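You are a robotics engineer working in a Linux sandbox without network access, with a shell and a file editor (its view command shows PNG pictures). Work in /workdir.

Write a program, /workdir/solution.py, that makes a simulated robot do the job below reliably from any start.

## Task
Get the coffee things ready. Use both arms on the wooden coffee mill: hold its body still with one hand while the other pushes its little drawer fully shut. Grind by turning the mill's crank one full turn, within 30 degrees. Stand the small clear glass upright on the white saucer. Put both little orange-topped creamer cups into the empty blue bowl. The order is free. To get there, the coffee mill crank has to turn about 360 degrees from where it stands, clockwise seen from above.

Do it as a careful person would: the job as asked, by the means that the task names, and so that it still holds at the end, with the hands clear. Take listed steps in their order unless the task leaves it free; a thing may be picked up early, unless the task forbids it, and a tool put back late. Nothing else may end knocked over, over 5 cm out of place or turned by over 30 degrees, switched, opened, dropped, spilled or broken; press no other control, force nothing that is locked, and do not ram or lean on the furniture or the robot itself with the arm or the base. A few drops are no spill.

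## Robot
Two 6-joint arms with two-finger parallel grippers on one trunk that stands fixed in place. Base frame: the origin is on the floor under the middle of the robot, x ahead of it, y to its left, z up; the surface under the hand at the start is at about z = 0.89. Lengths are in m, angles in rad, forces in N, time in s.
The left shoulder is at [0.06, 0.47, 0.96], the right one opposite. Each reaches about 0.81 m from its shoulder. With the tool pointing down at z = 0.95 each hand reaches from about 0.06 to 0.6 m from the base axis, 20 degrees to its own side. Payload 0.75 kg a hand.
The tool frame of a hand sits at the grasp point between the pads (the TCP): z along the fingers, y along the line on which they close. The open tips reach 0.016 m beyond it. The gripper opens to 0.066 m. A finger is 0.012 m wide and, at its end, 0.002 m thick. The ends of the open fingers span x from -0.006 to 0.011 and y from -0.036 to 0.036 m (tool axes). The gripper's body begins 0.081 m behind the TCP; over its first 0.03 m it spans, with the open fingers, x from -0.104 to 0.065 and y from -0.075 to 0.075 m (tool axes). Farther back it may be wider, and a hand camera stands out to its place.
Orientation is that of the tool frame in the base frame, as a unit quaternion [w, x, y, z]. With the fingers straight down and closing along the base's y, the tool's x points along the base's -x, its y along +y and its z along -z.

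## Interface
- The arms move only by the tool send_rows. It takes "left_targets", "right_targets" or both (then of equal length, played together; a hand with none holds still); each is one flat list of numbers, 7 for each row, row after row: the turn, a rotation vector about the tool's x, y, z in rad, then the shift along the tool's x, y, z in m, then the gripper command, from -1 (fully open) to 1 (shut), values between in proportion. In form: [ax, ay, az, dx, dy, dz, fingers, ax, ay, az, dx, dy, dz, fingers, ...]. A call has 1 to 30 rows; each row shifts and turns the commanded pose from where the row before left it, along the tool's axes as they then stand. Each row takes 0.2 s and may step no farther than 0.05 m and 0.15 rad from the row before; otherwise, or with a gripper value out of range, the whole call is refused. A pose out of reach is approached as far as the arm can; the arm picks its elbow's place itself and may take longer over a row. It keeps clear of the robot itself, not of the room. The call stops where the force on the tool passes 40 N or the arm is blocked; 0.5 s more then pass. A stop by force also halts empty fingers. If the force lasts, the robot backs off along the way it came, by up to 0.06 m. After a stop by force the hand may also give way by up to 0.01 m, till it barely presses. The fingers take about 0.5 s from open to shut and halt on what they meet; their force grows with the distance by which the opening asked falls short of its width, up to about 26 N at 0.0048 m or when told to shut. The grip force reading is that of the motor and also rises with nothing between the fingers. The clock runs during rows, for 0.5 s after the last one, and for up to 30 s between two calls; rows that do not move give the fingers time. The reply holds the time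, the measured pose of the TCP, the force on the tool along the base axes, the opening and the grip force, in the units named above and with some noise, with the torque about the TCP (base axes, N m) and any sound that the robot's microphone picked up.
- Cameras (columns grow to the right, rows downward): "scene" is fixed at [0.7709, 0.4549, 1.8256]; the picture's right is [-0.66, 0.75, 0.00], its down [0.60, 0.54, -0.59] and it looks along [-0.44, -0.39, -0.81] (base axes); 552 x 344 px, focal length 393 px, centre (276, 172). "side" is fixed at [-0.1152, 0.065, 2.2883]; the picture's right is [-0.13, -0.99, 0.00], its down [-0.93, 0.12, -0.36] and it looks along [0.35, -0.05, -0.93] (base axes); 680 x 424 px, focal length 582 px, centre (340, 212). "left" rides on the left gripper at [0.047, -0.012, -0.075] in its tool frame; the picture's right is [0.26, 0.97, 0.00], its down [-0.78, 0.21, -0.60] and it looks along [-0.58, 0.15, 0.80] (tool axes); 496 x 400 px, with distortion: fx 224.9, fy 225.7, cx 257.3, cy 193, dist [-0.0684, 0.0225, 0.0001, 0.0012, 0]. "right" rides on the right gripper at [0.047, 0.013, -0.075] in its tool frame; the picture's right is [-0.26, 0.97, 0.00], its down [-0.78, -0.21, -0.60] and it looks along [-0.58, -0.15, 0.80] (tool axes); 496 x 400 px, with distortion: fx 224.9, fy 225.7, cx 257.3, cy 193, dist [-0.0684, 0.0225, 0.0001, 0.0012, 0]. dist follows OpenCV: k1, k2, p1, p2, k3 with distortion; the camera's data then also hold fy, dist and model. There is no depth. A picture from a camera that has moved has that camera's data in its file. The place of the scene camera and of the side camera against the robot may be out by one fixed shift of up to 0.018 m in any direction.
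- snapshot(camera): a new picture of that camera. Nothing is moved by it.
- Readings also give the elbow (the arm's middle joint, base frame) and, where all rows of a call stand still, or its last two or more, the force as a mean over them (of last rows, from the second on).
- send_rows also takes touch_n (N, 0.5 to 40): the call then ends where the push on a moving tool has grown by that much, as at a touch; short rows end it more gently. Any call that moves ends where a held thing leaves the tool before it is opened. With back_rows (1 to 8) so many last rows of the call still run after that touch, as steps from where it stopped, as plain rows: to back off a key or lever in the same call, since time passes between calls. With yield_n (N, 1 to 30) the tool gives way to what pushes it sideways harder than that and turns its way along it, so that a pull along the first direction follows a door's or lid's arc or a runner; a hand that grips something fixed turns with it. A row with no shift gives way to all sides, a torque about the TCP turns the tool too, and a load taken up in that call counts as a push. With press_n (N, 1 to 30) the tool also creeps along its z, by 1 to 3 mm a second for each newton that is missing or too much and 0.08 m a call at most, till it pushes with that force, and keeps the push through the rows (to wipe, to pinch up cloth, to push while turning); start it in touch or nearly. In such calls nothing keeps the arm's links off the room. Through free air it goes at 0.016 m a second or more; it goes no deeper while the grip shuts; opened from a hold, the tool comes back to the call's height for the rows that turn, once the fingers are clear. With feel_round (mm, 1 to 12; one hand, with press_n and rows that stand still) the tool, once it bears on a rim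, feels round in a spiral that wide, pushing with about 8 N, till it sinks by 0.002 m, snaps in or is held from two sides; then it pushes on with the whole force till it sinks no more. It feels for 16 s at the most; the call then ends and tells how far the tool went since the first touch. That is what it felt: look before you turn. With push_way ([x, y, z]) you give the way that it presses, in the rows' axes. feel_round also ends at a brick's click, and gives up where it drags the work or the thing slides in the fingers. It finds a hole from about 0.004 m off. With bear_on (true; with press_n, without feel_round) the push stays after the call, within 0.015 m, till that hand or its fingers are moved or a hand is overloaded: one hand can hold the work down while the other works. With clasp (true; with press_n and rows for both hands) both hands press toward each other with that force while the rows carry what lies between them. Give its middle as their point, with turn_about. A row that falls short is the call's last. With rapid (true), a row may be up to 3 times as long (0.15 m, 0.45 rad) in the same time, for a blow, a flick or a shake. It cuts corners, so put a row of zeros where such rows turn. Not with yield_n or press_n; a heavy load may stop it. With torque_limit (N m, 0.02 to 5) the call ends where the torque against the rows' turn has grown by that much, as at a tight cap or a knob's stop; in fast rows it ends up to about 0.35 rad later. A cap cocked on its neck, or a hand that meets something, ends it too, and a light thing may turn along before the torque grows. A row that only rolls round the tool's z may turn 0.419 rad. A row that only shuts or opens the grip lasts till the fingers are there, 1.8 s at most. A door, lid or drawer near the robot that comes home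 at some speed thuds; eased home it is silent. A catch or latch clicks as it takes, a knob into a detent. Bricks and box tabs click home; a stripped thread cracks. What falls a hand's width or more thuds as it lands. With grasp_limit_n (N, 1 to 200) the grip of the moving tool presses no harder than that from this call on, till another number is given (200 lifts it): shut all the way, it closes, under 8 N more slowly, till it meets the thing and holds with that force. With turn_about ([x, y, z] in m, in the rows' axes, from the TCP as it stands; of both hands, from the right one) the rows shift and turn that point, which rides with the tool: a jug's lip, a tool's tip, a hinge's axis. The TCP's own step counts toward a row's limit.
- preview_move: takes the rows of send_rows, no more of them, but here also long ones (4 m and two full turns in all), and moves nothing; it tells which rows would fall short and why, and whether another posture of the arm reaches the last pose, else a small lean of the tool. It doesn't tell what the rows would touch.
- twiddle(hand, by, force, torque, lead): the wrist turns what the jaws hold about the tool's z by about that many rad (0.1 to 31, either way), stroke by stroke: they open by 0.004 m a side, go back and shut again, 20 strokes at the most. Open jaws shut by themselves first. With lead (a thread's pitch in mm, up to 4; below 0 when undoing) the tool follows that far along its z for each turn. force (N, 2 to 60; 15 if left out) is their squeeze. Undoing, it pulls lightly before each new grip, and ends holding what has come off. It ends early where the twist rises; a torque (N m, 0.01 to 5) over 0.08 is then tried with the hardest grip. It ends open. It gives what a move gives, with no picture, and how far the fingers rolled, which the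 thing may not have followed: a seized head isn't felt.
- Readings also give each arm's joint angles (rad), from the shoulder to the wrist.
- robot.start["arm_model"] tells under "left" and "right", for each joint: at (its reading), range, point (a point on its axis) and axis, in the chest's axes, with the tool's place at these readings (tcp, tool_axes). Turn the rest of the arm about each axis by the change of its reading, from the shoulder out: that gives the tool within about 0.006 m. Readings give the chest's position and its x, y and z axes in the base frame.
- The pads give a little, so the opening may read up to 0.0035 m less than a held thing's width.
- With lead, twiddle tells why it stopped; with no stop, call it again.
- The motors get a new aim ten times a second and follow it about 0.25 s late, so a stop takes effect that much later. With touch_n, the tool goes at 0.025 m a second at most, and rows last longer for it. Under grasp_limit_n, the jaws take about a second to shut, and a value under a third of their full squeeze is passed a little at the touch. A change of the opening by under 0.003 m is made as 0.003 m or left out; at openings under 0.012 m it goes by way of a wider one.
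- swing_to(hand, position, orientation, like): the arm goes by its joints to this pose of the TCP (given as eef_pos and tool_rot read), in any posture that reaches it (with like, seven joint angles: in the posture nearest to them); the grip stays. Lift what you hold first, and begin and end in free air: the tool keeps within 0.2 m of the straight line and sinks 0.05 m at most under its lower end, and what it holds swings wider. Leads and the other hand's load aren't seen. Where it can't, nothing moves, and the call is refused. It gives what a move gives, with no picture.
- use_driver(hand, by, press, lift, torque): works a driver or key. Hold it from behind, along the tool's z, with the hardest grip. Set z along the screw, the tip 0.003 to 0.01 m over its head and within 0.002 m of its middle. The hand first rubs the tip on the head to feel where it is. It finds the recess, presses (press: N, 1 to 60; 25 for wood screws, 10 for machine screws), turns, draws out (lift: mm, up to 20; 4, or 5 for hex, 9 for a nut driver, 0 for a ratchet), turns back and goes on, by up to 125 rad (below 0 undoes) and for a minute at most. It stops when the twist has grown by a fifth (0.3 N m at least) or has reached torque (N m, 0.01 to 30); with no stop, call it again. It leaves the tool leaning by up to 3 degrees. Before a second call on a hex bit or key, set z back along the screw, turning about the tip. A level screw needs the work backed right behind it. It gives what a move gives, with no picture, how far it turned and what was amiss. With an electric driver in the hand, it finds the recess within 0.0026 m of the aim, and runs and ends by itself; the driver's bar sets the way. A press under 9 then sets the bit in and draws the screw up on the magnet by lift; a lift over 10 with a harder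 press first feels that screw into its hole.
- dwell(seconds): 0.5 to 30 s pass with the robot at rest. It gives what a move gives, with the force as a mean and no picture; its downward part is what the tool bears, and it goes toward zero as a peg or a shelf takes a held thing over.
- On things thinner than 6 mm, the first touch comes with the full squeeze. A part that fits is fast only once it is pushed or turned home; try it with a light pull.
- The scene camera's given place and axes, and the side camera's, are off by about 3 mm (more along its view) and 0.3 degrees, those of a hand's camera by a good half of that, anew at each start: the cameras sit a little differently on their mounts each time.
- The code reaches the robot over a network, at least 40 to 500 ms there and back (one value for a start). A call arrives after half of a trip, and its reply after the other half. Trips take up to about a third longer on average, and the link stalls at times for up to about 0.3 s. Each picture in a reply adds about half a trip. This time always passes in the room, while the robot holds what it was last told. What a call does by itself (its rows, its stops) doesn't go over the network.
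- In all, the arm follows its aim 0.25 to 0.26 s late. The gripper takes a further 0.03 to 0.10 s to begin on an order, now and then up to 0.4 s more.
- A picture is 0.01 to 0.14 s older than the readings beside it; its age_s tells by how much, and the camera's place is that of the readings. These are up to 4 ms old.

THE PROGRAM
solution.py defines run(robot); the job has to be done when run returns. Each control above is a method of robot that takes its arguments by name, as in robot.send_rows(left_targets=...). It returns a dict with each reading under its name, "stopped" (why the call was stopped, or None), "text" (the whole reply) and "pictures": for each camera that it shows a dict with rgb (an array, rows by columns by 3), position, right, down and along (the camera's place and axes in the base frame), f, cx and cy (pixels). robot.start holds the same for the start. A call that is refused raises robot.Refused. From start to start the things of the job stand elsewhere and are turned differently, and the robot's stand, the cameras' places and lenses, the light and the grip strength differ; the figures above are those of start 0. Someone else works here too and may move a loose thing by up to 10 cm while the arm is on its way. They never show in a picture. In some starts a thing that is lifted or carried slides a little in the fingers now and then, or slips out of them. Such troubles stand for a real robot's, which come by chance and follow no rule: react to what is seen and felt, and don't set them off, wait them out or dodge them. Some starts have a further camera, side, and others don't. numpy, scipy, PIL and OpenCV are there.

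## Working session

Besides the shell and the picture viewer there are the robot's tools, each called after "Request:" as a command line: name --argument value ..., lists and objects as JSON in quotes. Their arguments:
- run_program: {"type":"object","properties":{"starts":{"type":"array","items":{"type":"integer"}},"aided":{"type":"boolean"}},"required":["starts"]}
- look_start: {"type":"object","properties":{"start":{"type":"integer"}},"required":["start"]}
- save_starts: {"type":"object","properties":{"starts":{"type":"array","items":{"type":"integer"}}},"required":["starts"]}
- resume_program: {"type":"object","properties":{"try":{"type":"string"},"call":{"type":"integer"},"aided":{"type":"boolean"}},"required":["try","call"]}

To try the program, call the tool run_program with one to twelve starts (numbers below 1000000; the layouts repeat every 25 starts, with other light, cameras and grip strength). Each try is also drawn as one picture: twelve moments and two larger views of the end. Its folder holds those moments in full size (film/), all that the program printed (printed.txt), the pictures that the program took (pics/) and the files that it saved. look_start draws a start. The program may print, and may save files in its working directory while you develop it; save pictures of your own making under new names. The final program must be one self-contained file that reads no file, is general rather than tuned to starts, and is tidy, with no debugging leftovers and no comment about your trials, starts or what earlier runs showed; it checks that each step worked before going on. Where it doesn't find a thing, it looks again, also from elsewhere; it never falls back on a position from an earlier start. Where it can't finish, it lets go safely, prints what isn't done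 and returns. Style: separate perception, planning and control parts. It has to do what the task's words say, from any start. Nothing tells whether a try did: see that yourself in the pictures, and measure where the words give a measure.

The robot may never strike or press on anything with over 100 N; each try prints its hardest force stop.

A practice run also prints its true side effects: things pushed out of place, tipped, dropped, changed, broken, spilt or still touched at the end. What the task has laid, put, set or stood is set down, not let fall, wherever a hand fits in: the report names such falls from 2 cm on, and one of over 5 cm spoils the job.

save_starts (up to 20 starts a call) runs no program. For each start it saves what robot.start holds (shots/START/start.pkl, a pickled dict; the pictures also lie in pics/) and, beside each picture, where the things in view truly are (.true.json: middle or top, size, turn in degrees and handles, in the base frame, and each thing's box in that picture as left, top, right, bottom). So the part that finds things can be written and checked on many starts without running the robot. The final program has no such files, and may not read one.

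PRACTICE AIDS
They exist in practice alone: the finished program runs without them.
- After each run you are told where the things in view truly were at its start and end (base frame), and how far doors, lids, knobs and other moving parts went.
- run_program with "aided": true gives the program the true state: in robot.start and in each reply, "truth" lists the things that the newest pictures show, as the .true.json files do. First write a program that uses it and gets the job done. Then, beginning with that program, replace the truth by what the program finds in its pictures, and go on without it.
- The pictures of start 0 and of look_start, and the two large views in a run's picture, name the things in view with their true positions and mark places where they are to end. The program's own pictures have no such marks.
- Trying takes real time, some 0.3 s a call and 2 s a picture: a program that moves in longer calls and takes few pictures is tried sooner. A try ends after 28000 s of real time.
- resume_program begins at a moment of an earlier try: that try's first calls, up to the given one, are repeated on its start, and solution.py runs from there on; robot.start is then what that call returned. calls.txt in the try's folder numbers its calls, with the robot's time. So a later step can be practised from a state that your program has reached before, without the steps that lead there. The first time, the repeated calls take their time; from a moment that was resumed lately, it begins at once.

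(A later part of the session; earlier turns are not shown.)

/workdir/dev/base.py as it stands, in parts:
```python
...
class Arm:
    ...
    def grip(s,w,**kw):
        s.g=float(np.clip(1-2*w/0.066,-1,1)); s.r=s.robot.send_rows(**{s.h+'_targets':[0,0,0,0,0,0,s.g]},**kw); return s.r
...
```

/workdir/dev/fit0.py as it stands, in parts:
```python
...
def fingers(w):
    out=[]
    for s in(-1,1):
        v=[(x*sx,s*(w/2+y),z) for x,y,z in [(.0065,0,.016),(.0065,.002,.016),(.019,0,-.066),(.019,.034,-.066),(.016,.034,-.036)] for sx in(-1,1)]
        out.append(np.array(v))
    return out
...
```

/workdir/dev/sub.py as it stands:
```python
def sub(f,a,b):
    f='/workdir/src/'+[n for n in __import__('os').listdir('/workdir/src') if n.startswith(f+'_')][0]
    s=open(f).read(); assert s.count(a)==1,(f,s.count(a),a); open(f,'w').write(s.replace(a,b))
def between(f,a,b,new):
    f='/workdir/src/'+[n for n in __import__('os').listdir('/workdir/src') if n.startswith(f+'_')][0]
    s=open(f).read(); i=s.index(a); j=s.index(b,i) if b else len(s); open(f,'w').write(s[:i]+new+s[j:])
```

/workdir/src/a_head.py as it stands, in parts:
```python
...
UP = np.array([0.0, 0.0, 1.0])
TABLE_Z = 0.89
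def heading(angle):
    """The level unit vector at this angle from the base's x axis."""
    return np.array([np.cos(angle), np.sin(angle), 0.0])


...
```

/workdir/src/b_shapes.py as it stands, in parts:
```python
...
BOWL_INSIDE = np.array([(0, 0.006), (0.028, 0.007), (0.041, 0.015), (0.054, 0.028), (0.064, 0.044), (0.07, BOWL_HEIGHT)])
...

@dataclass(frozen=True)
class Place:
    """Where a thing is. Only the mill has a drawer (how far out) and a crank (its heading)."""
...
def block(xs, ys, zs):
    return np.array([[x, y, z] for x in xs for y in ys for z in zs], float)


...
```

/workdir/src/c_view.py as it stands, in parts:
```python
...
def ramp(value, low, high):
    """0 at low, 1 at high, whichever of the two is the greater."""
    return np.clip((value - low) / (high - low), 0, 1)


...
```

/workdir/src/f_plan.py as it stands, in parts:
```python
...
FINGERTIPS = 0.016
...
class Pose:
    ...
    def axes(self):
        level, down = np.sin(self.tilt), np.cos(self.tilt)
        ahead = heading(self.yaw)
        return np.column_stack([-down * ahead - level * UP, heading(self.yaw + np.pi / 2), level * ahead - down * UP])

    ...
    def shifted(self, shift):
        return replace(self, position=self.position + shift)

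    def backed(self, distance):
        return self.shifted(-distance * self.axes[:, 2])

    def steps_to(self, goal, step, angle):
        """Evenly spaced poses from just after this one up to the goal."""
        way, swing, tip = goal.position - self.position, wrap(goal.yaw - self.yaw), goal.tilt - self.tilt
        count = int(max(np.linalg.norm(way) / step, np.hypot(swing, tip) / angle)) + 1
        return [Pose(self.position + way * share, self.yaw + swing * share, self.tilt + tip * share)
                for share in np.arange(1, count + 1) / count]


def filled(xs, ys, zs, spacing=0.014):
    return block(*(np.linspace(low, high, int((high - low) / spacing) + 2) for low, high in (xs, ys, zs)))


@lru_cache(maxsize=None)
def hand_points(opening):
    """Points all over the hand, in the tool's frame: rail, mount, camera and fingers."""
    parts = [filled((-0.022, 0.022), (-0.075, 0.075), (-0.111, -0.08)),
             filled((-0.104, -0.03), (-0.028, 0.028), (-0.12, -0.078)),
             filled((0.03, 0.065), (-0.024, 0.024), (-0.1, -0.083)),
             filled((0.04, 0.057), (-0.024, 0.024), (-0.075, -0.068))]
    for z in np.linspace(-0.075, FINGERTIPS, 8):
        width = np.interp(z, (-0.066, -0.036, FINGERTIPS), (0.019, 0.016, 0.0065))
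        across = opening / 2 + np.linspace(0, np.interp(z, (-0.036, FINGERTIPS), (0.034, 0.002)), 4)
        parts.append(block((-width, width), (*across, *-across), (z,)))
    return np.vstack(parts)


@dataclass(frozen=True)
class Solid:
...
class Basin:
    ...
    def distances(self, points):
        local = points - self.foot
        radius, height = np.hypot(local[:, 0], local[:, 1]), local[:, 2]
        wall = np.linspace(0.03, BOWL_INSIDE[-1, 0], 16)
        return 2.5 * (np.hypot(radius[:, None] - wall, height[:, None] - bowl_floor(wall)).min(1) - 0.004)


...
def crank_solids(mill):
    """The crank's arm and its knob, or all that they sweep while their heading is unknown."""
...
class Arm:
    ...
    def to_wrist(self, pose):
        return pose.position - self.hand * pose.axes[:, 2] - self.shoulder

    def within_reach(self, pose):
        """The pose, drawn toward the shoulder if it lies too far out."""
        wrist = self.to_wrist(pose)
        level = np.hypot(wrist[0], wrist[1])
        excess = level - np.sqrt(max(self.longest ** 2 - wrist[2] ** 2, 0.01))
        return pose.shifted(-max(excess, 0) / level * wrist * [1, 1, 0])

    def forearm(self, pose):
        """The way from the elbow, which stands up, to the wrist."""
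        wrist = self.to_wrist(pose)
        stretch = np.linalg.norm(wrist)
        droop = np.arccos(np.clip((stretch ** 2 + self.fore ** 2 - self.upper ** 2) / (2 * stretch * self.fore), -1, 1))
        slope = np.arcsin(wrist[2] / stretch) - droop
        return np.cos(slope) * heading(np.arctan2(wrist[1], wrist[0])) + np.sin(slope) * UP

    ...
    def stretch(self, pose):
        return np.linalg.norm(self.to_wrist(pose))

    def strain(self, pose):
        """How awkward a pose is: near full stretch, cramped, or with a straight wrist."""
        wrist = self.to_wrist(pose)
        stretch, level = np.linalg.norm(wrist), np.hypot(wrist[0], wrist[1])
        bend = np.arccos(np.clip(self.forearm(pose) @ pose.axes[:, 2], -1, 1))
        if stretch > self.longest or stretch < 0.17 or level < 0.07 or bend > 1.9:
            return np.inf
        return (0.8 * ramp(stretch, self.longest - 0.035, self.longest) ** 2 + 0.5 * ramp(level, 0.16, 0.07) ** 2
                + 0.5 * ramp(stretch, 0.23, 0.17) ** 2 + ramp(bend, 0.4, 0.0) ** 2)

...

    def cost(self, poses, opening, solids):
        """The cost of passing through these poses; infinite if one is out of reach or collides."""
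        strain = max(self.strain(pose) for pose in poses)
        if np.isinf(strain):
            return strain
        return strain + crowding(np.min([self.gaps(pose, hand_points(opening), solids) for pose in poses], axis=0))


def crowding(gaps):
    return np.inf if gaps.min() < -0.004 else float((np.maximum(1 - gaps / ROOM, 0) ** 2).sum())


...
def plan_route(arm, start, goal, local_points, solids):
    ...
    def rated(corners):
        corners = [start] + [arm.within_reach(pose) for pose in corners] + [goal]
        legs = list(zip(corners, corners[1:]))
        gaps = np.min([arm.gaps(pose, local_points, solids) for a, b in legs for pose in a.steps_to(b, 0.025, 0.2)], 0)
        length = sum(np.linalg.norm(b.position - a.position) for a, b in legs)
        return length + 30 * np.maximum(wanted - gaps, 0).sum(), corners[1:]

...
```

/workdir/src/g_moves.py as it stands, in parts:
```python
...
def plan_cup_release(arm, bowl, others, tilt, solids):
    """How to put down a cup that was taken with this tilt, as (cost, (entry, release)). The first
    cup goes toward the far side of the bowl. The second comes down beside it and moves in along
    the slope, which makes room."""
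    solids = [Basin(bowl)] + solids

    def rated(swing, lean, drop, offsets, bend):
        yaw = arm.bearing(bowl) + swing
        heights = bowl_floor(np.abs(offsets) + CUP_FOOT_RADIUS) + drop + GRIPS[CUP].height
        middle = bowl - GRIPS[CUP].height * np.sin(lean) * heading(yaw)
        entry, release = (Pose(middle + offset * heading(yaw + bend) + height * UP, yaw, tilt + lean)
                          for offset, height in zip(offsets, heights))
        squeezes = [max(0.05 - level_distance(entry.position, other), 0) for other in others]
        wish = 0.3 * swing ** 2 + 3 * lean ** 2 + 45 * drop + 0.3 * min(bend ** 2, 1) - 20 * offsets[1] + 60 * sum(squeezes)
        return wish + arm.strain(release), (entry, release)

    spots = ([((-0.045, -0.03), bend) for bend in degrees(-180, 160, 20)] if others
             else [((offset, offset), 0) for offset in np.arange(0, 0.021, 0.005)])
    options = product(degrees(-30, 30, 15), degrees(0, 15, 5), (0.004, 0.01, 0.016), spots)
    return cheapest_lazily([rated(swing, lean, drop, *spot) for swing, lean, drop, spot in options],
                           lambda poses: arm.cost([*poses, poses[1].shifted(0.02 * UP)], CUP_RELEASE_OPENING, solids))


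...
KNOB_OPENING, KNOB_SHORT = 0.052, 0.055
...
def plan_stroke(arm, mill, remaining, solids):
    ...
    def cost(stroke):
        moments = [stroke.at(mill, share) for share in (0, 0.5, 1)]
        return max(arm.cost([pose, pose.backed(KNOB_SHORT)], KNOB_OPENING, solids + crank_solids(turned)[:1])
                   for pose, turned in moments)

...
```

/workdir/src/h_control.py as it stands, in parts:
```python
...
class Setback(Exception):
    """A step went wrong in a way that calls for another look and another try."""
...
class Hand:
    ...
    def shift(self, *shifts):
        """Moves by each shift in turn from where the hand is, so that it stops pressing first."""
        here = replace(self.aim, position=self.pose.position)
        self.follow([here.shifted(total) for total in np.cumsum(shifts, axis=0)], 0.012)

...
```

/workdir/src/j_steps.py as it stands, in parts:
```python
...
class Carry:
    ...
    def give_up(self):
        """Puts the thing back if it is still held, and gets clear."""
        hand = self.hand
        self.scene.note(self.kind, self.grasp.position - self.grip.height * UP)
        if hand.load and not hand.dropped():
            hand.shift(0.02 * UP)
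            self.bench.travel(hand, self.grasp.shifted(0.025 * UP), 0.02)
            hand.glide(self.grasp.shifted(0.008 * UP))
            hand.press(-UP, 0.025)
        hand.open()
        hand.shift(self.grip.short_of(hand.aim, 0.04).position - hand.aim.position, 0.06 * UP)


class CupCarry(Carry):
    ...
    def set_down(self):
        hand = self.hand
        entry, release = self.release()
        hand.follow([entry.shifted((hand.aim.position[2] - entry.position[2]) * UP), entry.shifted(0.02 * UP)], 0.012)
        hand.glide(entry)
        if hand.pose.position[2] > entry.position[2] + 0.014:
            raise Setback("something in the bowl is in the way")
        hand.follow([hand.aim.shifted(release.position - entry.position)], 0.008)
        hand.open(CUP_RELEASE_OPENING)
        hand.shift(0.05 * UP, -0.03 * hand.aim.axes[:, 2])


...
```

```bash
cd /workdir/dev && python - <<'E'
from sub import *
between('f','    def within_reach(self, pose):','    def forearm','''    def wrist_slack(self, pose):
        """By how much the hand may point higher. It has to point lower than the forearm or well to
        its side, for else the wrist passes through straight and winds up against its ends."""
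        fore = self.forearm(pose)
        aside = heading(np.arctan2(fore[1], fore[0]) + np.pi / 2)
        return pose.axes[:, 2] @ np.cross(aside, fore) + 0.6 * abs(pose.axes[:, 2] @ aside) - 0.18

    def within_reach(self, pose):
        """The pose, steeper if the wrist needs that, and drawn toward the shoulder if it lies too far out."""
        for _ in range(4):
            wrist = self.to_wrist(pose)
            level = np.hypot(wrist[0], wrist[1])
            excess = level - np.sqrt(max(self.longest ** 2 - wrist[2] ** 2, 0.01))
            if excess > 0:
                pose = pose.shifted(-excess / level * wrist * [1, 1, 0])
            slack = self.wrist_slack(pose)
            if slack > -0.01:
                break
            pose = replace(pose, tilt=pose.tilt + 0.6 * slack)
        return pose

''')
sub('f','''        if stretch > self.longest or stretch < 0.17 or level < 0.07 or bend > 1.9:
            return np.inf
''','''        slack = self.wrist_slack(pose)
        if stretch > self.longest or stretch < 0.17 or level < 0.07 or bend > 1.9 or slack < 0:
            return np.inf
''')
sub('f','ramp(bend, 0.4, 0.0) ** 2)','0.4 * ramp(slack, 0.15, 0.0) ** 2)')
sub('f','''        gaps = np.min([arm.gaps(pose, local_points, solids) for a, b in legs for pose in a.steps_to(b, 0.025, 0.2)], 0)
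''','''        passed = [arm.within_reach(pose) for a, b in legs for pose in a.steps_to(b, 0.025, 0.2)]
        gaps = np.min([arm.gaps(pose, local_points, solids) for pose in passed], axis=0)
''')
between('f','@lru_cache(maxsize=None)\ndef hand_points','@dataclass(frozen=True)\nclass Solid','''@lru_cache(maxsize=None)
def hand_points(opening, spacing=0.012):
    """Points all over the hand, in the tool's frame: rail, mount, camera and, this far apart, the fingers."""
    parts = [filled((-0.022, 0.022), (-0.075, 0.075), (-0.111, -0.08)),
             filled((-0.104, -0.03), (-0.028, 0.028), (-0.12, -0.078)),
             filled((0.03, 0.065), (-0.024, 0.024), (-0.1, -0.083)),
             filled((0.04, 0.057), (-0.024, 0.024), (-0.075, -0.068))]
    for z in spaced(-0.075, FINGERTIPS, spacing):
        width = np.interp(z, (-0.066, -0.036, FINGERTIPS), (0.019, 0.016, 0.0065))
        across = opening / 2 + spaced(0, np.interp(z, (-0.036, FINGERTIPS), (0.034, 0.002)), spacing)
        parts.append(block((-width, width), (*across, *-across), (z,)))
    return np.vstack(parts)


''')
between('f','def filled(','@lru_cache','''def spaced(low, high, spacing):
    return np.linspace(low, high, int((high - low) / spacing) + 2)


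def filled(*spans):
    return block(*(spaced(low, high, 0.014) for low, high in spans))


''')
sub('f','def cost(self, poses, opening, solids):','def cost(self, poses, opening, solids, spacing=0.012):')
sub('f','''        return strain + crowding(np.min([self.gaps(pose, hand_points(opening), solids) for pose in poses], axis=0))''','''        points = hand_points(opening, spacing)
        return strain + crowding(np.min([self.gaps(pose, points, solids) for pose in poses], axis=0))''')
sub('f','wall = np.linspace(0.03, BOWL_INSIDE[-1, 0], 16)','wall = np.linspace(0.03, BOWL_INSIDE[-1, 0], 24)')
sub('g','CUP_RELEASE_OPENING, solids))','CUP_RELEASE_OPENING, solids, 0.004))')
sub('g','(0.004, 0.01, 0.016), spots)','(0.004, 0.01, 0.015, 0.02), spots)')
sub('g','''        return max(arm.cost([pose, pose.backed(KNOB_SHORT)], KNOB_OPENING, solids + crank_solids(turned)[:1])
                   for pose, turned in moments)''','''        stretch = max(arm.stretch(pose) for pose, _ in moments)
        return 1.5 * ramp(stretch, arm.longest - 0.035, arm.longest - 0.01) ** 2 + max(
            arm.cost([pose, pose.backed(KNOB_SHORT)], KNOB_OPENING, solids + crank_solids(turned)[:1])
            for pose, turned in moments)''')
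sub('j','''        if hand.pose.position[2] > entry.position[2] + 0.014:
            raise Setback("something in the bowl is in the way")
''','')
sub('j','''            hand.shift(0.02 * UP)
''','''            clear = TABLE_Z + self.holder.height + self.grip.height + 0.03
            hand.shift(max(clear - hand.pose.position[2], 0) * UP)
''')
E
python t15.py "(0,3,6,7,9,11,17,22,23)"; cat t16.py; python rp.py 2 1 17_11:4,5 | cut -c1-200
```

```text
 0 cup -0.2 t22>22 y0 off 20 z51 gap15 0.548| cup 1.0 t15>15 y0 off -30 z59 gap11 0.530| glass 0.0 t38 y0 0.259| hold 1.0 t65 y112 0.563| push 0.0 0 t45 0.422 6.3s
 3 cup 2.2 t45>60 y-30 off 1 z61 gap7 0.571| cup 1.7 t45>50 y15 off -33 z70 gap12 0.565| glass 0.0 t45 y-15 0.321| hold 2.0 t70 y75 0.569| push 0.0 0 t45 0.469 8.3s
 6 cup 1.6 t45>55 y15 off 4 z61 gap10 0.576| cup 1.7 t45>50 y-30 off -33 z70 gap12 0.555| glass 0.0 t45 y-15 0.350| hold 1.5 t75 y97 0.570| push 0.0 0 t45 0.431 9.3s
 7 cup 2.5 t45>60 y-30 off -4 z61 gap6 0.577| cup 1.9 t38>52 y-15 off -39 z75 gap14 0.564| glass 0.1 t38 y-30 0.241| hold 0.7 t50 y120 0.517| push 0.0 0 t40 0.482 6.7s
 9 cup 1.3 t45>55 y0 off 4 z61 gap10 0.566| cup 1.6 t45>45 y-15 off -30 z70 gap14 0.563| glass 0.0 t45 y-15 0.346| hold 1.8 t60 y82 0.569| push 0.0 0 t55 0.549 10.2s
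11 cup 2.6 t45>60 y0 off -4 z61 gap6 0.579| cup 1.9 t38>52 y-15 off -39 z75 gap14 0.566| glass 0.0 t45 y-15 0.321| hold 1.6 t65 y90 0.567| push 0.0 0 t45 0.521 6.3s
17 cup 2.3 t45>60 y-15 off -4 z61 gap6 0.573| cup 1.8 t38>52 y-15 off -39 z75 gap14 0.560| glass 0.0 t38 y0 0.297| hold 1.0 t65 y112 0.560| push 0.0 0 t45 0.426 7.3s
22 cup 2.5 t45>60 y-45 off -4 z61 gap6 0.573| cup 1.9 t38>52 y30 off -39 z75 gap14 0.560| glass 0.0 t45 y-15 0.351| hold 1.9 t70 y82 0.567| push 0.0 0 t45 0.449 7.5s
23 cup 2.1 t45>60 y-30 off 1 z61 gap7 0.573| cup 1.8 t45>50 y-30 off -33 z70 gap12 0.566| glass 0.0 t45 y-15 0.355| hold 1.3 t55 y97 0.564| push 0.0 0 t45 0.492 8.1s
from lib import *
dg=lambda a:int(round(np.degrees(wrap(a))))
for i in (eval(sys.argv[1]) if len(sys.argv)>1 else range(25)):
    s,th=load(i); A=dict(L=Arm(s,'left'),R=Arm(s,'right')); t0=time.time()
    m=Place(T(th,'hand coffee mill')[0],np.radians(120),.0,np.radians(210)); bowl=T(th,'cereal bowl')[0]; sau=T(th,'saucer')[0]; gl=T(th,'small glass')[0]
    base=[TABLE,pillar(BOWL,bowl),pillar(GLASS,gl),pillar(SAUCER,sau)]; rem=np.radians(355); last=None; out='%2d '%i
    while rem>.05:
        o=[]
        for k,a in A.items():
            c,st=plan_stroke(a,m,rem,base); o.append((c+(.4 if k!=last else 0),(k,st)))
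        c,p=cheapest(o)
        if p is None: out+='NONE'; break
        last,st=p; a=A[last]; ms=[st.at(m,x) for x in (0,.5,1)]
        g=min(a.gaps(p,hand_points(KNOB_OPENING),mill_solids(m)+crank_solids(t)[:1]).min() for p,t in ms); sx=max(np.linalg.norm(a.to_wrist(p)) for p,t in ms)
        out+='%s%d/%d t%d g%.0f s%.0f|'%(last,dg(st.sweep),dg(st.swing),dg(st.tilt),g*1e3,sx*1e3); m=ms[2][1]; rem-=st.sweep
    print(out,'%.0fs'%(time.time()-t0),flush=True)
17_11 4 [('locate', True)] [('0.76 1.00', [3.2, -7.0, -0.0], [12.0, -6.0, 17.0])]
17_11 5 [('locate', False)] [('0.89 1.00', [1.0, -8.3, -0.1], [25.0, -4.0, -4.0])]
```

View /workdir/dev/m.png

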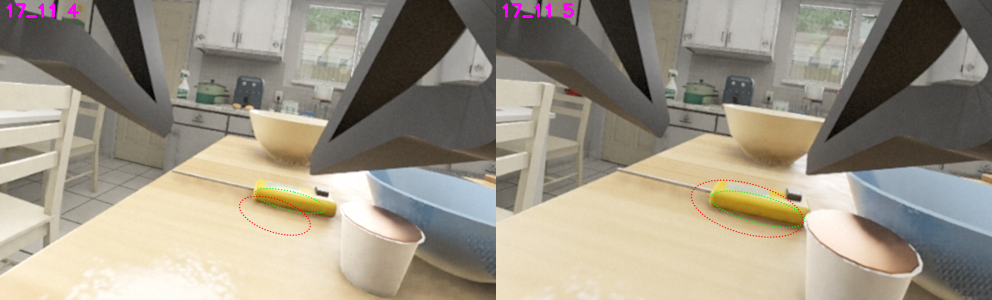

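```bash
cd /workdir; ls; wc -l src/*.py; cat dev/build.sh dev/sub.py dev/hook.py dev/trace.py; cat src/a_head.py src/b_shapes.py
```

```text
__pycache__
dev
pics
runs
shots
solution.py
src
start0
   36 src/a_head.py
  121 src/b_shapes.py
  111 src/c_view.py
  178 src/d_match.py
  143 src/e_find.py
  282 src/f_plan.py
  144 src/g_moves.py
  190 src/h_control.py
  188 src/i_bench.py
  322 src/j_steps.py
 1715 total
#!/bin/bash
# build.sh [extra dev files...] : concatenates src/*.py and the extras into solution.py
cd /workdir
python - "$@" <<'P'
import glob,sys
parts=[open(f).read().strip('\n') for f in sorted(glob.glob('src/*.py'))+['dev/'+a for a in sys.argv[1:]]]
open('solution.py','w').write('\n\n\n'.join(parts)+'\n')
P
python -m py_compile solution.py && wc -l solution.py
def sub(f,a,b):
    f='/workdir/src/'+[n for n in __import__('os').listdir('/workdir/src') if n.startswith(f+'_')][0]
    s=open(f).read(); assert s.count(a)==1,(f,s.count(a),a); open(f,'w').write(s.replace(a,b))
def between(f,a,b,new):
    f='/workdir/src/'+[n for n in __import__('os').listdir('/workdir/src') if n.startswith(f+'_')][0]
    s=open(f).read(); i=s.index(a); j=s.index(b,i) if b else len(s); open(f,'w').write(s[:i]+new+s[j:])
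import pickle
np.set_printoptions(precision=4,suppress=True,linewidth=170)
QUIET=False; LOG=[]; TRUTH={}; LAST={}
class Spy:
    def __init__(s,robot):
        s._r=robot; s.start=robot.start; s.Refused=robot.Refused; s._note(robot.start); s.n=0
    def _note(s,r):
        if 'clock' in r: LAST.update({k:v for k,v in r.items() if k not in('pictures','arm_model')})
        if r.get('truth'):
            for n in {t['name'] for t in r['truth']}: TRUTH[n]=[t for t in r['truth'] if t['name']==n]
    def __getattr__(s,name):
        def call(**kw):
            r=getattr(s._r,name)(**kw); s._note(r); s.n+=1
            if name=='snapshot':
                c=kw['camera']; pic=dict(r['pictures'][c])
                LOG.append(dict(tag='%s %d'%(c,s.n),h=c,cam=c,pic=pic,r=dict(LAST),truth={k:list(v) for k,v in TRUTH.items()}))
            if r.get('stopped') and not QUIET: print('   !! stopped',s.n,r['stopped'])
            return r
        return call
def dump(robot): pickle.dump(dict(log=LOG,start=robot.start),open('log.pkl','wb'))
def true_foot(n,k=0): return np.array(TRUTH[n][k]['centre'][:2]+[TABLE_Z])
def brief(n): return [{k:v for k,v in t.items() if k not in('name','size','box','handles','axis','pivot','moves','shut_open')} for t in TRUTH.get(n,[])]
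def show(h,tag=''): print('  ',tag,h.side,'t',LAST['clock'],'p',h.pose.position,'lag',((h.pose.position-h.aim.position)*1e3).round(1),'F',LAST[h.side+'_wrist_force'],'w',h.opening,LAST[h.side+'_grip_force'])
def _err(name,foot):
    if name not in TRUTH: return '?'
    d=min((np.array(foot)-np.array(t['centre'][:2]+[TABLE_Z]) for t in TRUTH[name]),key=np.linalg.norm)
    return (d*1e3).round().astype(int).tolist()
_NAMES={'creamer cup':'creamer cup','blue bowl':'cereal bowl','saucer':'saucer','glass':'small glass'}
_TR=open('trace.txt','w'); _print=print
def _say(*a): _print('%4.0f #%d'%(LAST['clock'],len(LOG)-1),*a,file=_TR,flush=True)
def print(*a): _say(*a); _print('%.0f'%LAST['clock'],*a)
def _wrap(name,after):
    f=globals()[name]
    def g(*a,**k):
        r=f(*a,**k); LOG[-1].setdefault('calls',[]).append((name,[('low' if x is CUP_FROM_LOW_DOWN else 'on' if x is GLASS_ON_SAUCER else x.name) if isinstance(x,Kind) else vars(x) if isinstance(x,Place) else x for x in a[1:]],k)); after(r,*a,**k); return r
    globals()[name]=g
def _now(n): return TRUTH[n][0]['now'] if n in TRUTH else 0
_wrap('locate',lambda r,v,kind,*a,**k:_say(kind.name,[_err(_NAMES[kind.name],f) for f in r]))
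_wrap('locate_in_bowl',lambda r,v,b:_say('inbowl',len(r)))
_wrap('locate_mill',lambda r,*a:_say('mill',r and (_err('hand coffee mill',r.foot),'yaw %.0f dr %.1f/%.1f'%(np.degrees(r.yaw),r.drawer*1e3,_now('coffee mill drawer')*1e3))))
_wrap('locate_crank',lambda r,*a:_say('crank',r and '%.0f/%.0f'%((90-np.degrees(r.crank-r.yaw))%360,_now('coffee mill crank'))))
_wrap('locate_knob',lambda r,v,m:_say('knob',r is not None and (((r-m.knob())*1e3).round().astype(int).tolist(),'cr %.0f/%.0f'%((90-np.degrees(with_knob(m,r).crank-m.yaw))%360,_now('coffee mill crank')))))
_shut=Hand.shut
def _shut2(h,f): _shut(h,f); _say('shut',h.side,h.opening,'tilt %.0f'%np.degrees(h.pose.tilt),'z %.0f'%((h.pose.position[2]-TABLE_Z)*1e3))
Hand.shut=_shut2
_press=Hand.press
def _press2(h,way,far,*a):
    p=h.pose.position; r=_press(h,way,far,*a); _say('press',r,'%.0f'%((h.pose.position-p)@way*1e3),'lag %.0f'%((h.aim.position-h.pose.position)@way*1e3)); return r
Hand.press=_press2
_send=Hand._send; MOVES=[]
def _send2(h,rows,**o):
    c=h._commanded[0]; a=h.aim
    try: _send(h,rows,**o)
    finally:
        extra=[l for l in LAST['text'].split('\n') if not l.startswith(('left_','right_','clock','chest','truth')) and l.strip() and 'joints allow' not in l]
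        if extra and not LAST['stopped']: _say('   ',str(extra)[:160])
        MOVES.append(dict(side=h.side,t=LAST['clock'],n=len(rows),cmd=c,aim=(a.position,a.yaw,a.tilt),pos=h.pose.position,yaw=h.pose.yaw,tilt=h.pose.tilt,F=LAST[h.side+'_wrist_force'],w=h.opening,extra=extra,q=LAST[h.side+'_joint angles'],stretch=h.arm.stretch(h.pose),ways=h.slack.ways))
Hand._send=_send2
_run=run
def run(robot):
    robot=Spy(robot)
    try: _run(robot)
    finally: dump(robot); pickle.dump(MOVES,open('moves.pkl','wb'))
"""Get the coffee things ready: creamer cups into the bowl, the mill's drawer shut
and its crank turned once, the glass onto the saucer.

The file has four parts: perception (where things are), planning (which poses the
hands take), control (moving the arms) and the steps of the job.
Lengths are in m, angles in rad, all in the robot's base frame unless stated.
"""
from dataclasses import dataclass, replace
from functools import cached_property, lru_cache, partial
from itertools import product

import cv2
import numpy as np
from scipy.spatial.transform import Rotation

UP = np.array([0.0, 0.0, 1.0])
TABLE_Z = 0.89


def heading(angle):
    """The level unit vector at this angle from the base's x axis."""
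    return np.array([np.cos(angle), np.sin(angle), 0.0])


def turn(rotvec):
    return cv2.Rodrigues(np.asarray(rotvec, float))[0]


def wrap(angle):
    return (angle + np.pi) % (2 * np.pi) - np.pi


def level_distance(a, b):
    return float(np.hypot(a[0] - b[0], a[1] - b[1]))


# ======================================================================================
# Perception: the shapes of the things
# ======================================================================================

CUP_HEIGHT, CUP_RADIUS, CUP_FOOT_RADIUS, LID_RADIUS = 0.042, 0.026, 0.017, 0.0245
GLASS_HEIGHT, GLASS_RADIUS, GLASS_FOOT_RADIUS = 0.09, 0.03, 0.025
SAUCER_HEIGHT, SAUCER_RADIUS, SAUCER_FLOOR = 0.023, 0.07, 0.007
BOWL_HEIGHT, BOWL_RADIUS = 0.059, 0.072
BOWL_INSIDE = np.array([(0, 0.006), (0.028, 0.007), (0.041, 0.015), (0.054, 0.028), (0.064, 0.044), (0.07, BOWL_HEIGHT)])

# The mill in its own frame: x the way the drawer comes out, z up from the table.
MILL_TOP = 0.094
DRAWER_FRONT, DRAWER_MIDDLE = 0.059, 0.041
POST_X, POST_RADIUS = -0.061, 0.005
CRANK_RADIUS, KNOB_WAIST = 0.075, 0.228
KNOB_PROFILE = ((0.0053, 0.2), (0.0128, KNOB_WAIST), (0.0084, 0.2415))


@dataclass(frozen=True)
class Place:
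    """Where a thing is. Only the mill has a drawer (how far out) and a crank (its heading)."""
    foot: np.ndarray
    yaw: float = 0.0
    drawer: float = 0.0
    crank: float = 0.0

    def point(self, x, y, z):
        return self.foot + turn(UP * self.yaw) @ [x, y, z]

    def knob(self):
        return self.foot + CRANK_RADIUS * heading(self.crank) + KNOB_WAIST * UP


def lathe(profile, sides=32):
    """Corners of a convex solid that is round about z; the profile holds (radius, z) pairs."""
    a = np.arange(sides) * 2 * np.pi / sides
    return np.vstack([np.column_stack([r * np.cos(a), r * np.sin(a), np.full(sides, z)])
                      for r, z in profile])


def block(xs, ys, zs):
    return np.array([[x, y, z] for x in xs for y in ys for z in zs], float)


def along_x(corners, height):
    """A shape that was made about z, laid along x at this height."""
    return corners[:, [2, 0, 1]] + height * UP


def plate(half_width, bottom, top):
    return block((-half_width, half_width), (-half_width, half_width), (bottom, top))


def mill_parts(place):
    front = DRAWER_FRONT + place.drawer
    drawer = np.vstack([block((0, front - 0.006), (-0.0476, 0.0476), (0.0166, 0.066)),
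                        block((0, front), (-0.0416, 0.0416), (0.0166, 0.066))])
    return [plate(0.07, 0, 0.0104), plate(0.06, 0.0104, 0.075), plate(0.066, 0.075, MILL_TOP),
            drawer,
            along_x(lathe(((0.011, front + 0.02), (0.0077, front + 0.026)), 12), DRAWER_MIDDLE),
            lathe(((0.0282, MILL_TOP), (0.0494, 0.1456))),
            lathe(((POST_RADIUS, MILL_TOP), (POST_RADIUS, 0.163)), 12) + [POST_X, 0, 0],
            along_x(lathe(((POST_RADIUS, POST_X + 0.01), (POST_RADIUS, -0.005)), 12), 0.1734)]


def knob_parts(place):
    return [lathe(KNOB_PROFILE, 16) + CRANK_RADIUS * heading(place.crank - place.yaw)]


def finger_parts(opening):
    """The two fingers in the tool's frame."""
    corners = ((0.0065, 0, 0.016), (0.0065, 0.002, 0.016), (0.019, 0, -0.066),
               (0.019, 0.034, -0.066), (0.016, 0.034, -0.036))
    return [np.array([(sx * x, sy * (opening / 2 + y), z) for x, y, z in corners for sx in (-1, 1)])
            for sy in (-1, 1)]


@dataclass(frozen=True)
class Outline:
    """The common outline of some convex parts, and the material that fills it."""
    parts: object
    material: str
    margin: float


@dataclass(frozen=True)
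class Kind:
    """A kind of round thing: its outlines, its size, how many of it there are, and the share of
    its outlines that a close look has to show."""
    name: str
    model: tuple
    foot_radius: float
    radius: float
    height: float
    count: int = 1
    support: float = 0.6

    def hull(self, foot):
        return foot + lathe(((self.foot_radius, 0), (self.radius, self.height)), 12)


def round_outline(material, margin, *profile):
    corners = lathe(profile, 64 if profile[0][0] > 0.05 else 32)
    return Outline(lambda place: [corners], material, margin)


LID = (LID_RADIUS, CUP_HEIGHT)
GLASS_OUTSIDE = ((GLASS_FOOT_RADIUS, 0), (GLASS_RADIUS, GLASS_HEIGHT))
GLASS_INSIDE = ((0.0215, 0.0085), (0.0265, GLASS_HEIGHT))

CUP = Kind("creamer cup", (round_outline("lid", 0.005, LID),), CUP_FOOT_RADIUS, CUP_RADIUS, CUP_HEIGHT, 2, 0.92)
BOWL = Kind("blue bowl", (round_outline("blue", 0.008, (BOWL_RADIUS, BOWL_HEIGHT)),), 0.03, BOWL_RADIUS, BOWL_HEIGHT)
SAUCER = Kind("saucer", (round_outline("white", 0.008, (SAUCER_RADIUS, SAUCER_HEIGHT)),),
              0.04, SAUCER_RADIUS, SAUCER_HEIGHT)
GLASS = Kind("glass", (round_outline("glass", 0.003, *GLASS_OUTSIDE), round_outline("glass", 0.003, *GLASS_INSIDE),
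                       round_outline("glass floor", 0.003, (0.021, 0.0085))),
             GLASS_FOOT_RADIUS, GLASS_RADIUS, GLASS_HEIGHT)
CUP_FROM_LOW_DOWN = replace(CUP, model=(round_outline("shiny lid", 0.005, LID),), support=0.55)
GLASS_ON_SAUCER = replace(GLASS, model=(round_outline("glass on white", 0.003, *GLASS_OUTSIDE), GLASS.model[0]))
MILL = (Outline(mill_parts, "wood", 0.005),)
KNOB = (Outline(knob_parts, "knob", 0.003),)
```

```bash
cd /workdir; cat src/c_view.py src/d_match.py
```

```text
# ======================================================================================
# Perception: pictures
# ======================================================================================

def ramp(value, low, high):
    """0 at low, 1 at high, whichever of the two is the greater."""
    return np.clip((value - low) / (high - low), 0, 1)


def table_grid(xs, ys, step):
    x, y = np.meshgrid(np.arange(xs[0], xs[1], step), np.arange(ys[0], ys[1], step), indexing="ij")
    return np.column_stack([x.ravel(), y.ravel(), np.full(x.size, TABLE_Z)])


class View:
    """A picture with its camera. Colours are taken relative to the table's, which takes out
    the light and the camera's cast. `tcp` is given for a camera that rides on a hand."""

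    def __init__(self, picture, tcp=None, hidden=(), known_table=None):
        self.rgb = np.asarray(picture["rgb"], np.float32) + 4
        self.position = np.asarray(picture["position"], float)
        u, _, vt = np.linalg.svd(np.column_stack([picture["right"], picture["down"], picture["along"]]))
        self.axes = u @ vt
        self.focal = np.array([picture["f"], picture.get("fy", picture["f"])])
        self.centre = np.array([picture["cx"], picture["cy"]])
        self.dist = np.asarray(picture.get("dist", np.zeros(5)), float)
        self.tcp = tcp
        self.clear = np.ones(self.rgb.shape[:2], np.float32)
        for corners in hidden:
            self.hide(corners)
        self.table = self._table_colour(known_table)
        self._maps = {}

    def project(self, points):
        """Pixels of the points; those behind or far beside the camera land outside the picture."""
        local = (points - self.position) @ self.axes
        depth = np.maximum(local[..., 2], 1e-3)
        x, y = np.clip(local[..., 0] / depth, -3, 3), np.clip(local[..., 1] / depth, -3, 3)
        if self.dist.any():
            k1, k2, p1, p2, k3 = self.dist
            r = x * x + y * y
            gain = 1 + r * (k1 + r * (k2 + r * k3))
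            x, y = (x * gain + 2 * p1 * x * y + p2 * (r + 2 * x * x),
                    y * gain + p1 * (r + 2 * y * y) + 2 * p2 * x * y)
        return np.stack([x, y], -1) * self.focal + self.centre

    @staticmethod
    def sample(image, pixels):
        """The image at these pixels (rows by columns by 2); 0 outside it."""
        return cv2.remap(image, pixels.astype(np.float32), None, cv2.INTER_LINEAR)

    def hide(self, corners, margin=4):
        """Leave out the pixels that this convex solid covers."""
        share = np.linspace(0, 1, 9)[:, None, None, None]
        points = (corners[:, None] * share + corners[None] * (1 - share)).reshape(-1, 3)
        local = (points - self.position) @ self.axes
        points = points[np.hypot(local[:, 0], local[:, 1]) < 2.2 * local[:, 2]]
        if len(points) > 2:
            hull = cv2.convexHull(self.project(points).round().astype(np.int32))
            cv2.fillConvexPoly(self.clear, hull, 0)
            cv2.polylines(self.clear, [hull], True, 0, 2 * margin)

    def _table_colour(self, known):
        spots = table_grid((0.28, 0.8), (-0.55, 0.4), 0.01)
        if self.tcp is not None:
            spots = spots[np.linalg.norm(spots - self.position, axis=1) < 0.45]
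        if len(spots):
            pixels = self.project(spots)[None]
            colours = self.sample(self.rgb, pixels)[0][self.sample(self.clear, pixels)[0] > 0.99]
            red, green, blue = colours.T
            colours = colours[(green > 70) & (red > green) & (red < 1.45 * green)
                              & (blue < 0.88 * red) & (blue > 0.4 * red)]
            if len(colours) > (0 if known is None else 150):
                return np.median(colours, axis=0)
        return np.array([206, 185, 145], np.float32) if known is None else known

    def material(self, name):
        """Two maps of a material: how like it each pixel is, and a sharp one that drops at its edge."""
        if name not in self._maps:
            shade = cv2.GaussianBlur(self.rgb, (0, 0), 0.7) / self.table
            self._maps[name] = tuple(np.ascontiguousarray(m, np.float32) for m in material_maps(name, shade))
        return self._maps[name]


def material_maps(name, shade):
    red, green, blue = shade.transpose(2, 0, 1)
    light, redness, blueness = np.log(green), np.log(red / green), np.log(blue / green)
    cool = blueness - redness
    dull = ramp(blueness, -0.8, -0.62)  # brass and fruit are of a purer orange than the lids
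    if name == "lid":
        return ramp(redness, 0.1, 0.2) * ramp(blueness, -0.18, -0.32) * dull, -blue
    if name == "shiny lid":  # seen from low down it mirrors the room, and goes pale
        return ramp(redness, 0.06, 0.14) * dull, np.minimum(redness, 0.3) - 0.5 * blue
    if name == "lid on blue":
        return ramp(cool, 0.05, -0.08), -cool
    if name == "blue":
        return ramp(cool, 0.3, 0.55) * ramp(light, 0.15, 0.0) * ramp(light, -1.5, -1.1), blue - red
    if name == "white":
        return ramp(cool, 0.12, 0.24) * ramp(cool, 0.7, 0.55) * ramp(light, -0.15, 0.0), blue
    if name == "wood":
        return ramp(np.log(blue), -0.4, -0.7) * ramp(cool, -0.02, -0.15), 0.5 * np.minimum(redness, 0.3) - (green + blue) / 2
    if name == "knob":
        tint = np.minimum(redness, redness + blueness + 0.15)
        return ramp(tint, 0.05, 0.16) * ramp(light, -0.05, -0.3), np.clip(tint, -0.1, 0.25) - 0.3 * np.maximum(green, 0.5)
    if name == "glass on white":
        return ramp(cool, 0.1, 0.2) * ramp(light, -0.5, -0.3), -light
    # The planks are bluer where they are lighter; glass dims them without making them browner.
    on_table = ramp(light, -0.75, -0.55) * ramp(np.abs(redness), 0.22, 0.14) * ramp(np.abs(blueness), 0.32, 0.22)
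    if name == "glass":
        return on_table, 0.7 * cool - light
    return on_table, cool
# ======================================================================================
# Perception: matching shapes to pictures
# ======================================================================================

# See-through materials, with the step at their edge that counts in full.
FAINT = {"glass": 0.07, "glass floor": 0.06, "glass on white": 0.05}


def outline_corners(outline, place):
    rotation = turn(UP * place.yaw)
    return [part @ rotation.T + place.foot for part in outline.parts(place)]


def trace(view, parts, spacing):
    """Points round the common outline of convex parts, some pixels apart. Each is given as two
    corners (indices into the stacked parts) and the share of the way from the one to the other."""
    local = (np.vstack(parts) - view.position) @ view.axes
    depth = np.maximum(local[:, 2], 0.01)
    flat = (local[:, :2] / depth[:, None] * view.focal).astype(np.float32)
    starts = np.cumsum([0] + [len(part) for part in parts])
    hulls = [cv2.convexHull(flat[a:b], returnPoints=False).ravel() + a for a, b in zip(starts, starts[1:])]
    first, second, shares = [], [], []
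    for hull in hulls:
        after = np.roll(hull, -1)
        lengths = np.linalg.norm(flat[after] - flat[hull], axis=1)
        ends = np.concatenate([[0], np.cumsum(lengths)])
        steps = np.arange(spacing / 2, ends[-1], spacing)
        edge = np.searchsorted(ends, steps) - 1
        a, b, share = hull[edge], after[edge], (steps - ends[edge]) / lengths[edge]
        spots = flat[a] + (flat[b] - flat[a]) * share[:, None]
        free = np.ones(len(steps), bool)
        for other in hulls:
            if other is not hull:
                way = flat[np.roll(other, -1)] - flat[other]
                outward = way[:, ::-1] * [1, -1] / (np.linalg.norm(way, axis=1)[:, None] + 1e-9)
                free &= ((spots[:, None] - flat[other]) * outward).sum(-1).max(1) > 1.5
        share = share * depth[a] / (share * depth[a] + (1 - share) * depth[b])
        first.append(a[free]), second.append(b[free]), shares.append(share[free])
    return np.concatenate(first), np.concatenate(second), np.concatenate(shares)[:, None]


def pixels_per_metre(view, point):
    return view.focal[0] / max((point - view.position) @ view.axes[:, 2], 0.03)


def outline_pixels(view, corners, traced, shifts=0.0):
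    """Pixels and outward normals of traced points."""
    first, second, share = traced
    way = corners[second] - corners[first]
    points = corners[first] + way * share + shifts
    pixels = view.project(points)
    tangent = view.project(points + way * 0.01) - pixels
    return pixels, tangent[..., ::-1] * [1, -1] / (np.linalg.norm(tangent, axis=-1, keepdims=True) + 1e-9)


def outline_scores(view, outline, place, shifts):
    """For each shift of the place: how well the picture shows the outline (up to 1), and how
    much of it is in sight."""
    parts = outline_corners(outline, place)
    corners = np.vstack(parts)
    scale = pixels_per_metre(view, corners.mean(0))
    traced = trace(view, parts, max(1.5, np.ptp(corners, axis=0).max() * scale / 16))
    if not len(traced[0]):
        return np.zeros(len(shifts)), np.zeros(len(shifts))
    pixels, normals = outline_pixels(view, corners, traced, shifts[:, None])
    step = normals * max(1.5, outline.margin * scale)
    inner, outer = pixels - step, pixels + step
    in_sight = view.sample(view.clear, inner) * view.sample(view.clear, outer)
    likeness, sharp = view.material(outline.material)
    if outline.material in FAINT:
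        in_sight *= view.sample(likeness, inner) * view.sample(likeness, outer)
        drop = (view.sample(sharp, inner) - view.sample(sharp, outer)) / FAINT[outline.material]
        evidence = np.clip(drop, -1, 1)
    else:
        evidence = view.sample(likeness, inner) * (1 - view.sample(likeness, outer))
    seen = in_sight.mean(1)
    return (evidence * in_sight).mean(1) / np.maximum(seen, 0.7), seen


def scan(view, model, place, feet):
    """How well the picture shows the model with its foot at each of these points."""
    scores = np.zeros(len(feet))
    tile = 0.08 if view.tcp is None else 0.025
    tiles = np.unique(np.floor(feet[:, :2] / tile), axis=0, return_inverse=True)[1].ravel()
    for group in np.split(np.argsort(tiles, kind="stable"), np.cumsum(np.bincount(tiles))[:-1]):
        middle = feet[group].mean(0)
        found = [outline_scores(view, outline, replace(place, foot=middle), feet[group] - middle)[0]
                 for outline in model]
        scores[group] = np.average(found, axis=0, weights=[2] + [1] * (len(found) - 1))
    return scores


def peaks(feet, scores, apart, count):
    """The best points of a scan that lie apart from one another, as (foot, score)."""
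    scores, best = scores.copy(), []
    while len(best) < count and scores.max() > 0:
        k = scores.argmax()
        best.append((feet[k], scores[k]))
        scores[np.linalg.norm(feet - feet[k], axis=1) < apart] = 0
    return best


@dataclass(frozen=True)
class Fit:
    """A model fitted to a picture. `skew` is the turn by which the hand really differs from its
    reading, `support` the share of the outline in sight that has an edge, `seen` the share in sight."""
    place: Place
    skew: np.ndarray
    support: float
    seen: float


def find_edges(view, material, pixels, normals, reach):
    """Along each normal: how far out the material's edge lies, and whether there is one."""
    offsets = np.arange(-reach - 0.75, reach + 0.8, 0.25)
    line = pixels[:, None] + offsets[:, None] * normals[:, None]
    likeness, sharp = view.material(material)
    values = view.sample(sharp, line)
    drop = values[:, :-6] - values[:, 6:]
    in_sight = view.sample(view.clear, line).min(1) > 0.99
    if material in FAINT:
        ground = view.sample(likeness, line)
        drop *= ground[:, :-6] * ground[:, 6:]
        in_sight &= ground.mean(1) > 0.6
    offsets = offsets[3:-3]
    best = np.argmax(drop * np.exp(-0.5 * (offsets / reach) ** 2), axis=1)
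    strong = drop[np.arange(len(best)), best] > 0.2 * FAINT.get(material, 0.25)
    return offsets[best], strong, in_sight


def fit(view, model, place, spread, skew=np.zeros(3), skew_spread=0.0, reach=0.008):
    """Draws the model's outlines onto the edges of the picture. `spread` tells how far x, y, z,
    yaw, drawer and crank may be from the given place (0: fixed), `reach` how far edges are sought."""
    prior = np.concatenate([place.foot, [place.yaw, place.drawer, place.crank], skew])
    spreads = np.concatenate([spread, np.full(3, skew_spread)])
    free = np.flatnonzero(spreads)
    pivot = view.position if view.tcp is None else view.tcp

    def parts_at(state, outline):
        rotation = turn(state[6:])
        return [(part - pivot) @ rotation + pivot
                for part in outline_corners(outline, Place(state[:3], *state[3:6]))]

    state = prior.copy()
    scale = pixels_per_metre(view, np.vstack(parts_at(state, model[0])).mean(0))
    widest = float(np.clip(reach * scale, 2, 20))
    blur = max(0.5, 0.0005 * scale)
    support = seen = 0.0
    for search in np.maximum(widest * np.array([1, 1, 0.6, 0.4, 0.25, 0.15, 0.15]), 3 * blur):
        rows, gaps, counts = [], [], np.zeros(2)
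        for outline in model:
            parts = parts_at(state, outline)
            traced = trace(view, parts, 2.0 if view.tcp is None else 3.0)
            if not len(traced[0]):
                continue
            pixels, normals = outline_pixels(view, np.vstack(parts), traced)
            gap, strong, in_sight = find_edges(view, outline.material, pixels, normals, search)
            moves = [outline_pixels(view, np.vstack(parts_at(state + 1e-5 * np.eye(9)[k], outline)), traced)[0]
                     - pixels for k in free]
            use = strong & in_sight
            rows.append((np.array(moves) * normals).sum(-1).T[use] / 1e-5)
            gaps.append(gap[use])
            counts += len(use), in_sight.sum()
        if sum(map(len, gaps)) < 8:
            return Fit(place, skew, 0.0, 0.0)
        rows, gaps = np.vstack(rows), np.concatenate(gaps)
        step = np.zeros(len(free))
        for _ in range(4):
            # Neighbouring points err alike, so all of them count as some two dozen good ones.
            weights = 25 / len(gaps) / blur ** 2 / (1 + ((gaps - rows @ step) / max(0.3 * search, blur)) ** 2)
            step = np.linalg.solve(rows.T @ (rows * weights[:, None]) + np.diag(spreads[free] ** -2.0),
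                                   rows.T @ (weights * gaps) + (prior - state)[free] / spreads[free] ** 2)
        state[free] += step
        close = np.abs(gaps - rows @ step) < 1.8 * blur
        support, seen = close.sum() / counts[1], counts[1] / counts[0]
    return Fit(Place(state[:3], *state[3:6]), state[6:], float(support), float(seen))
```

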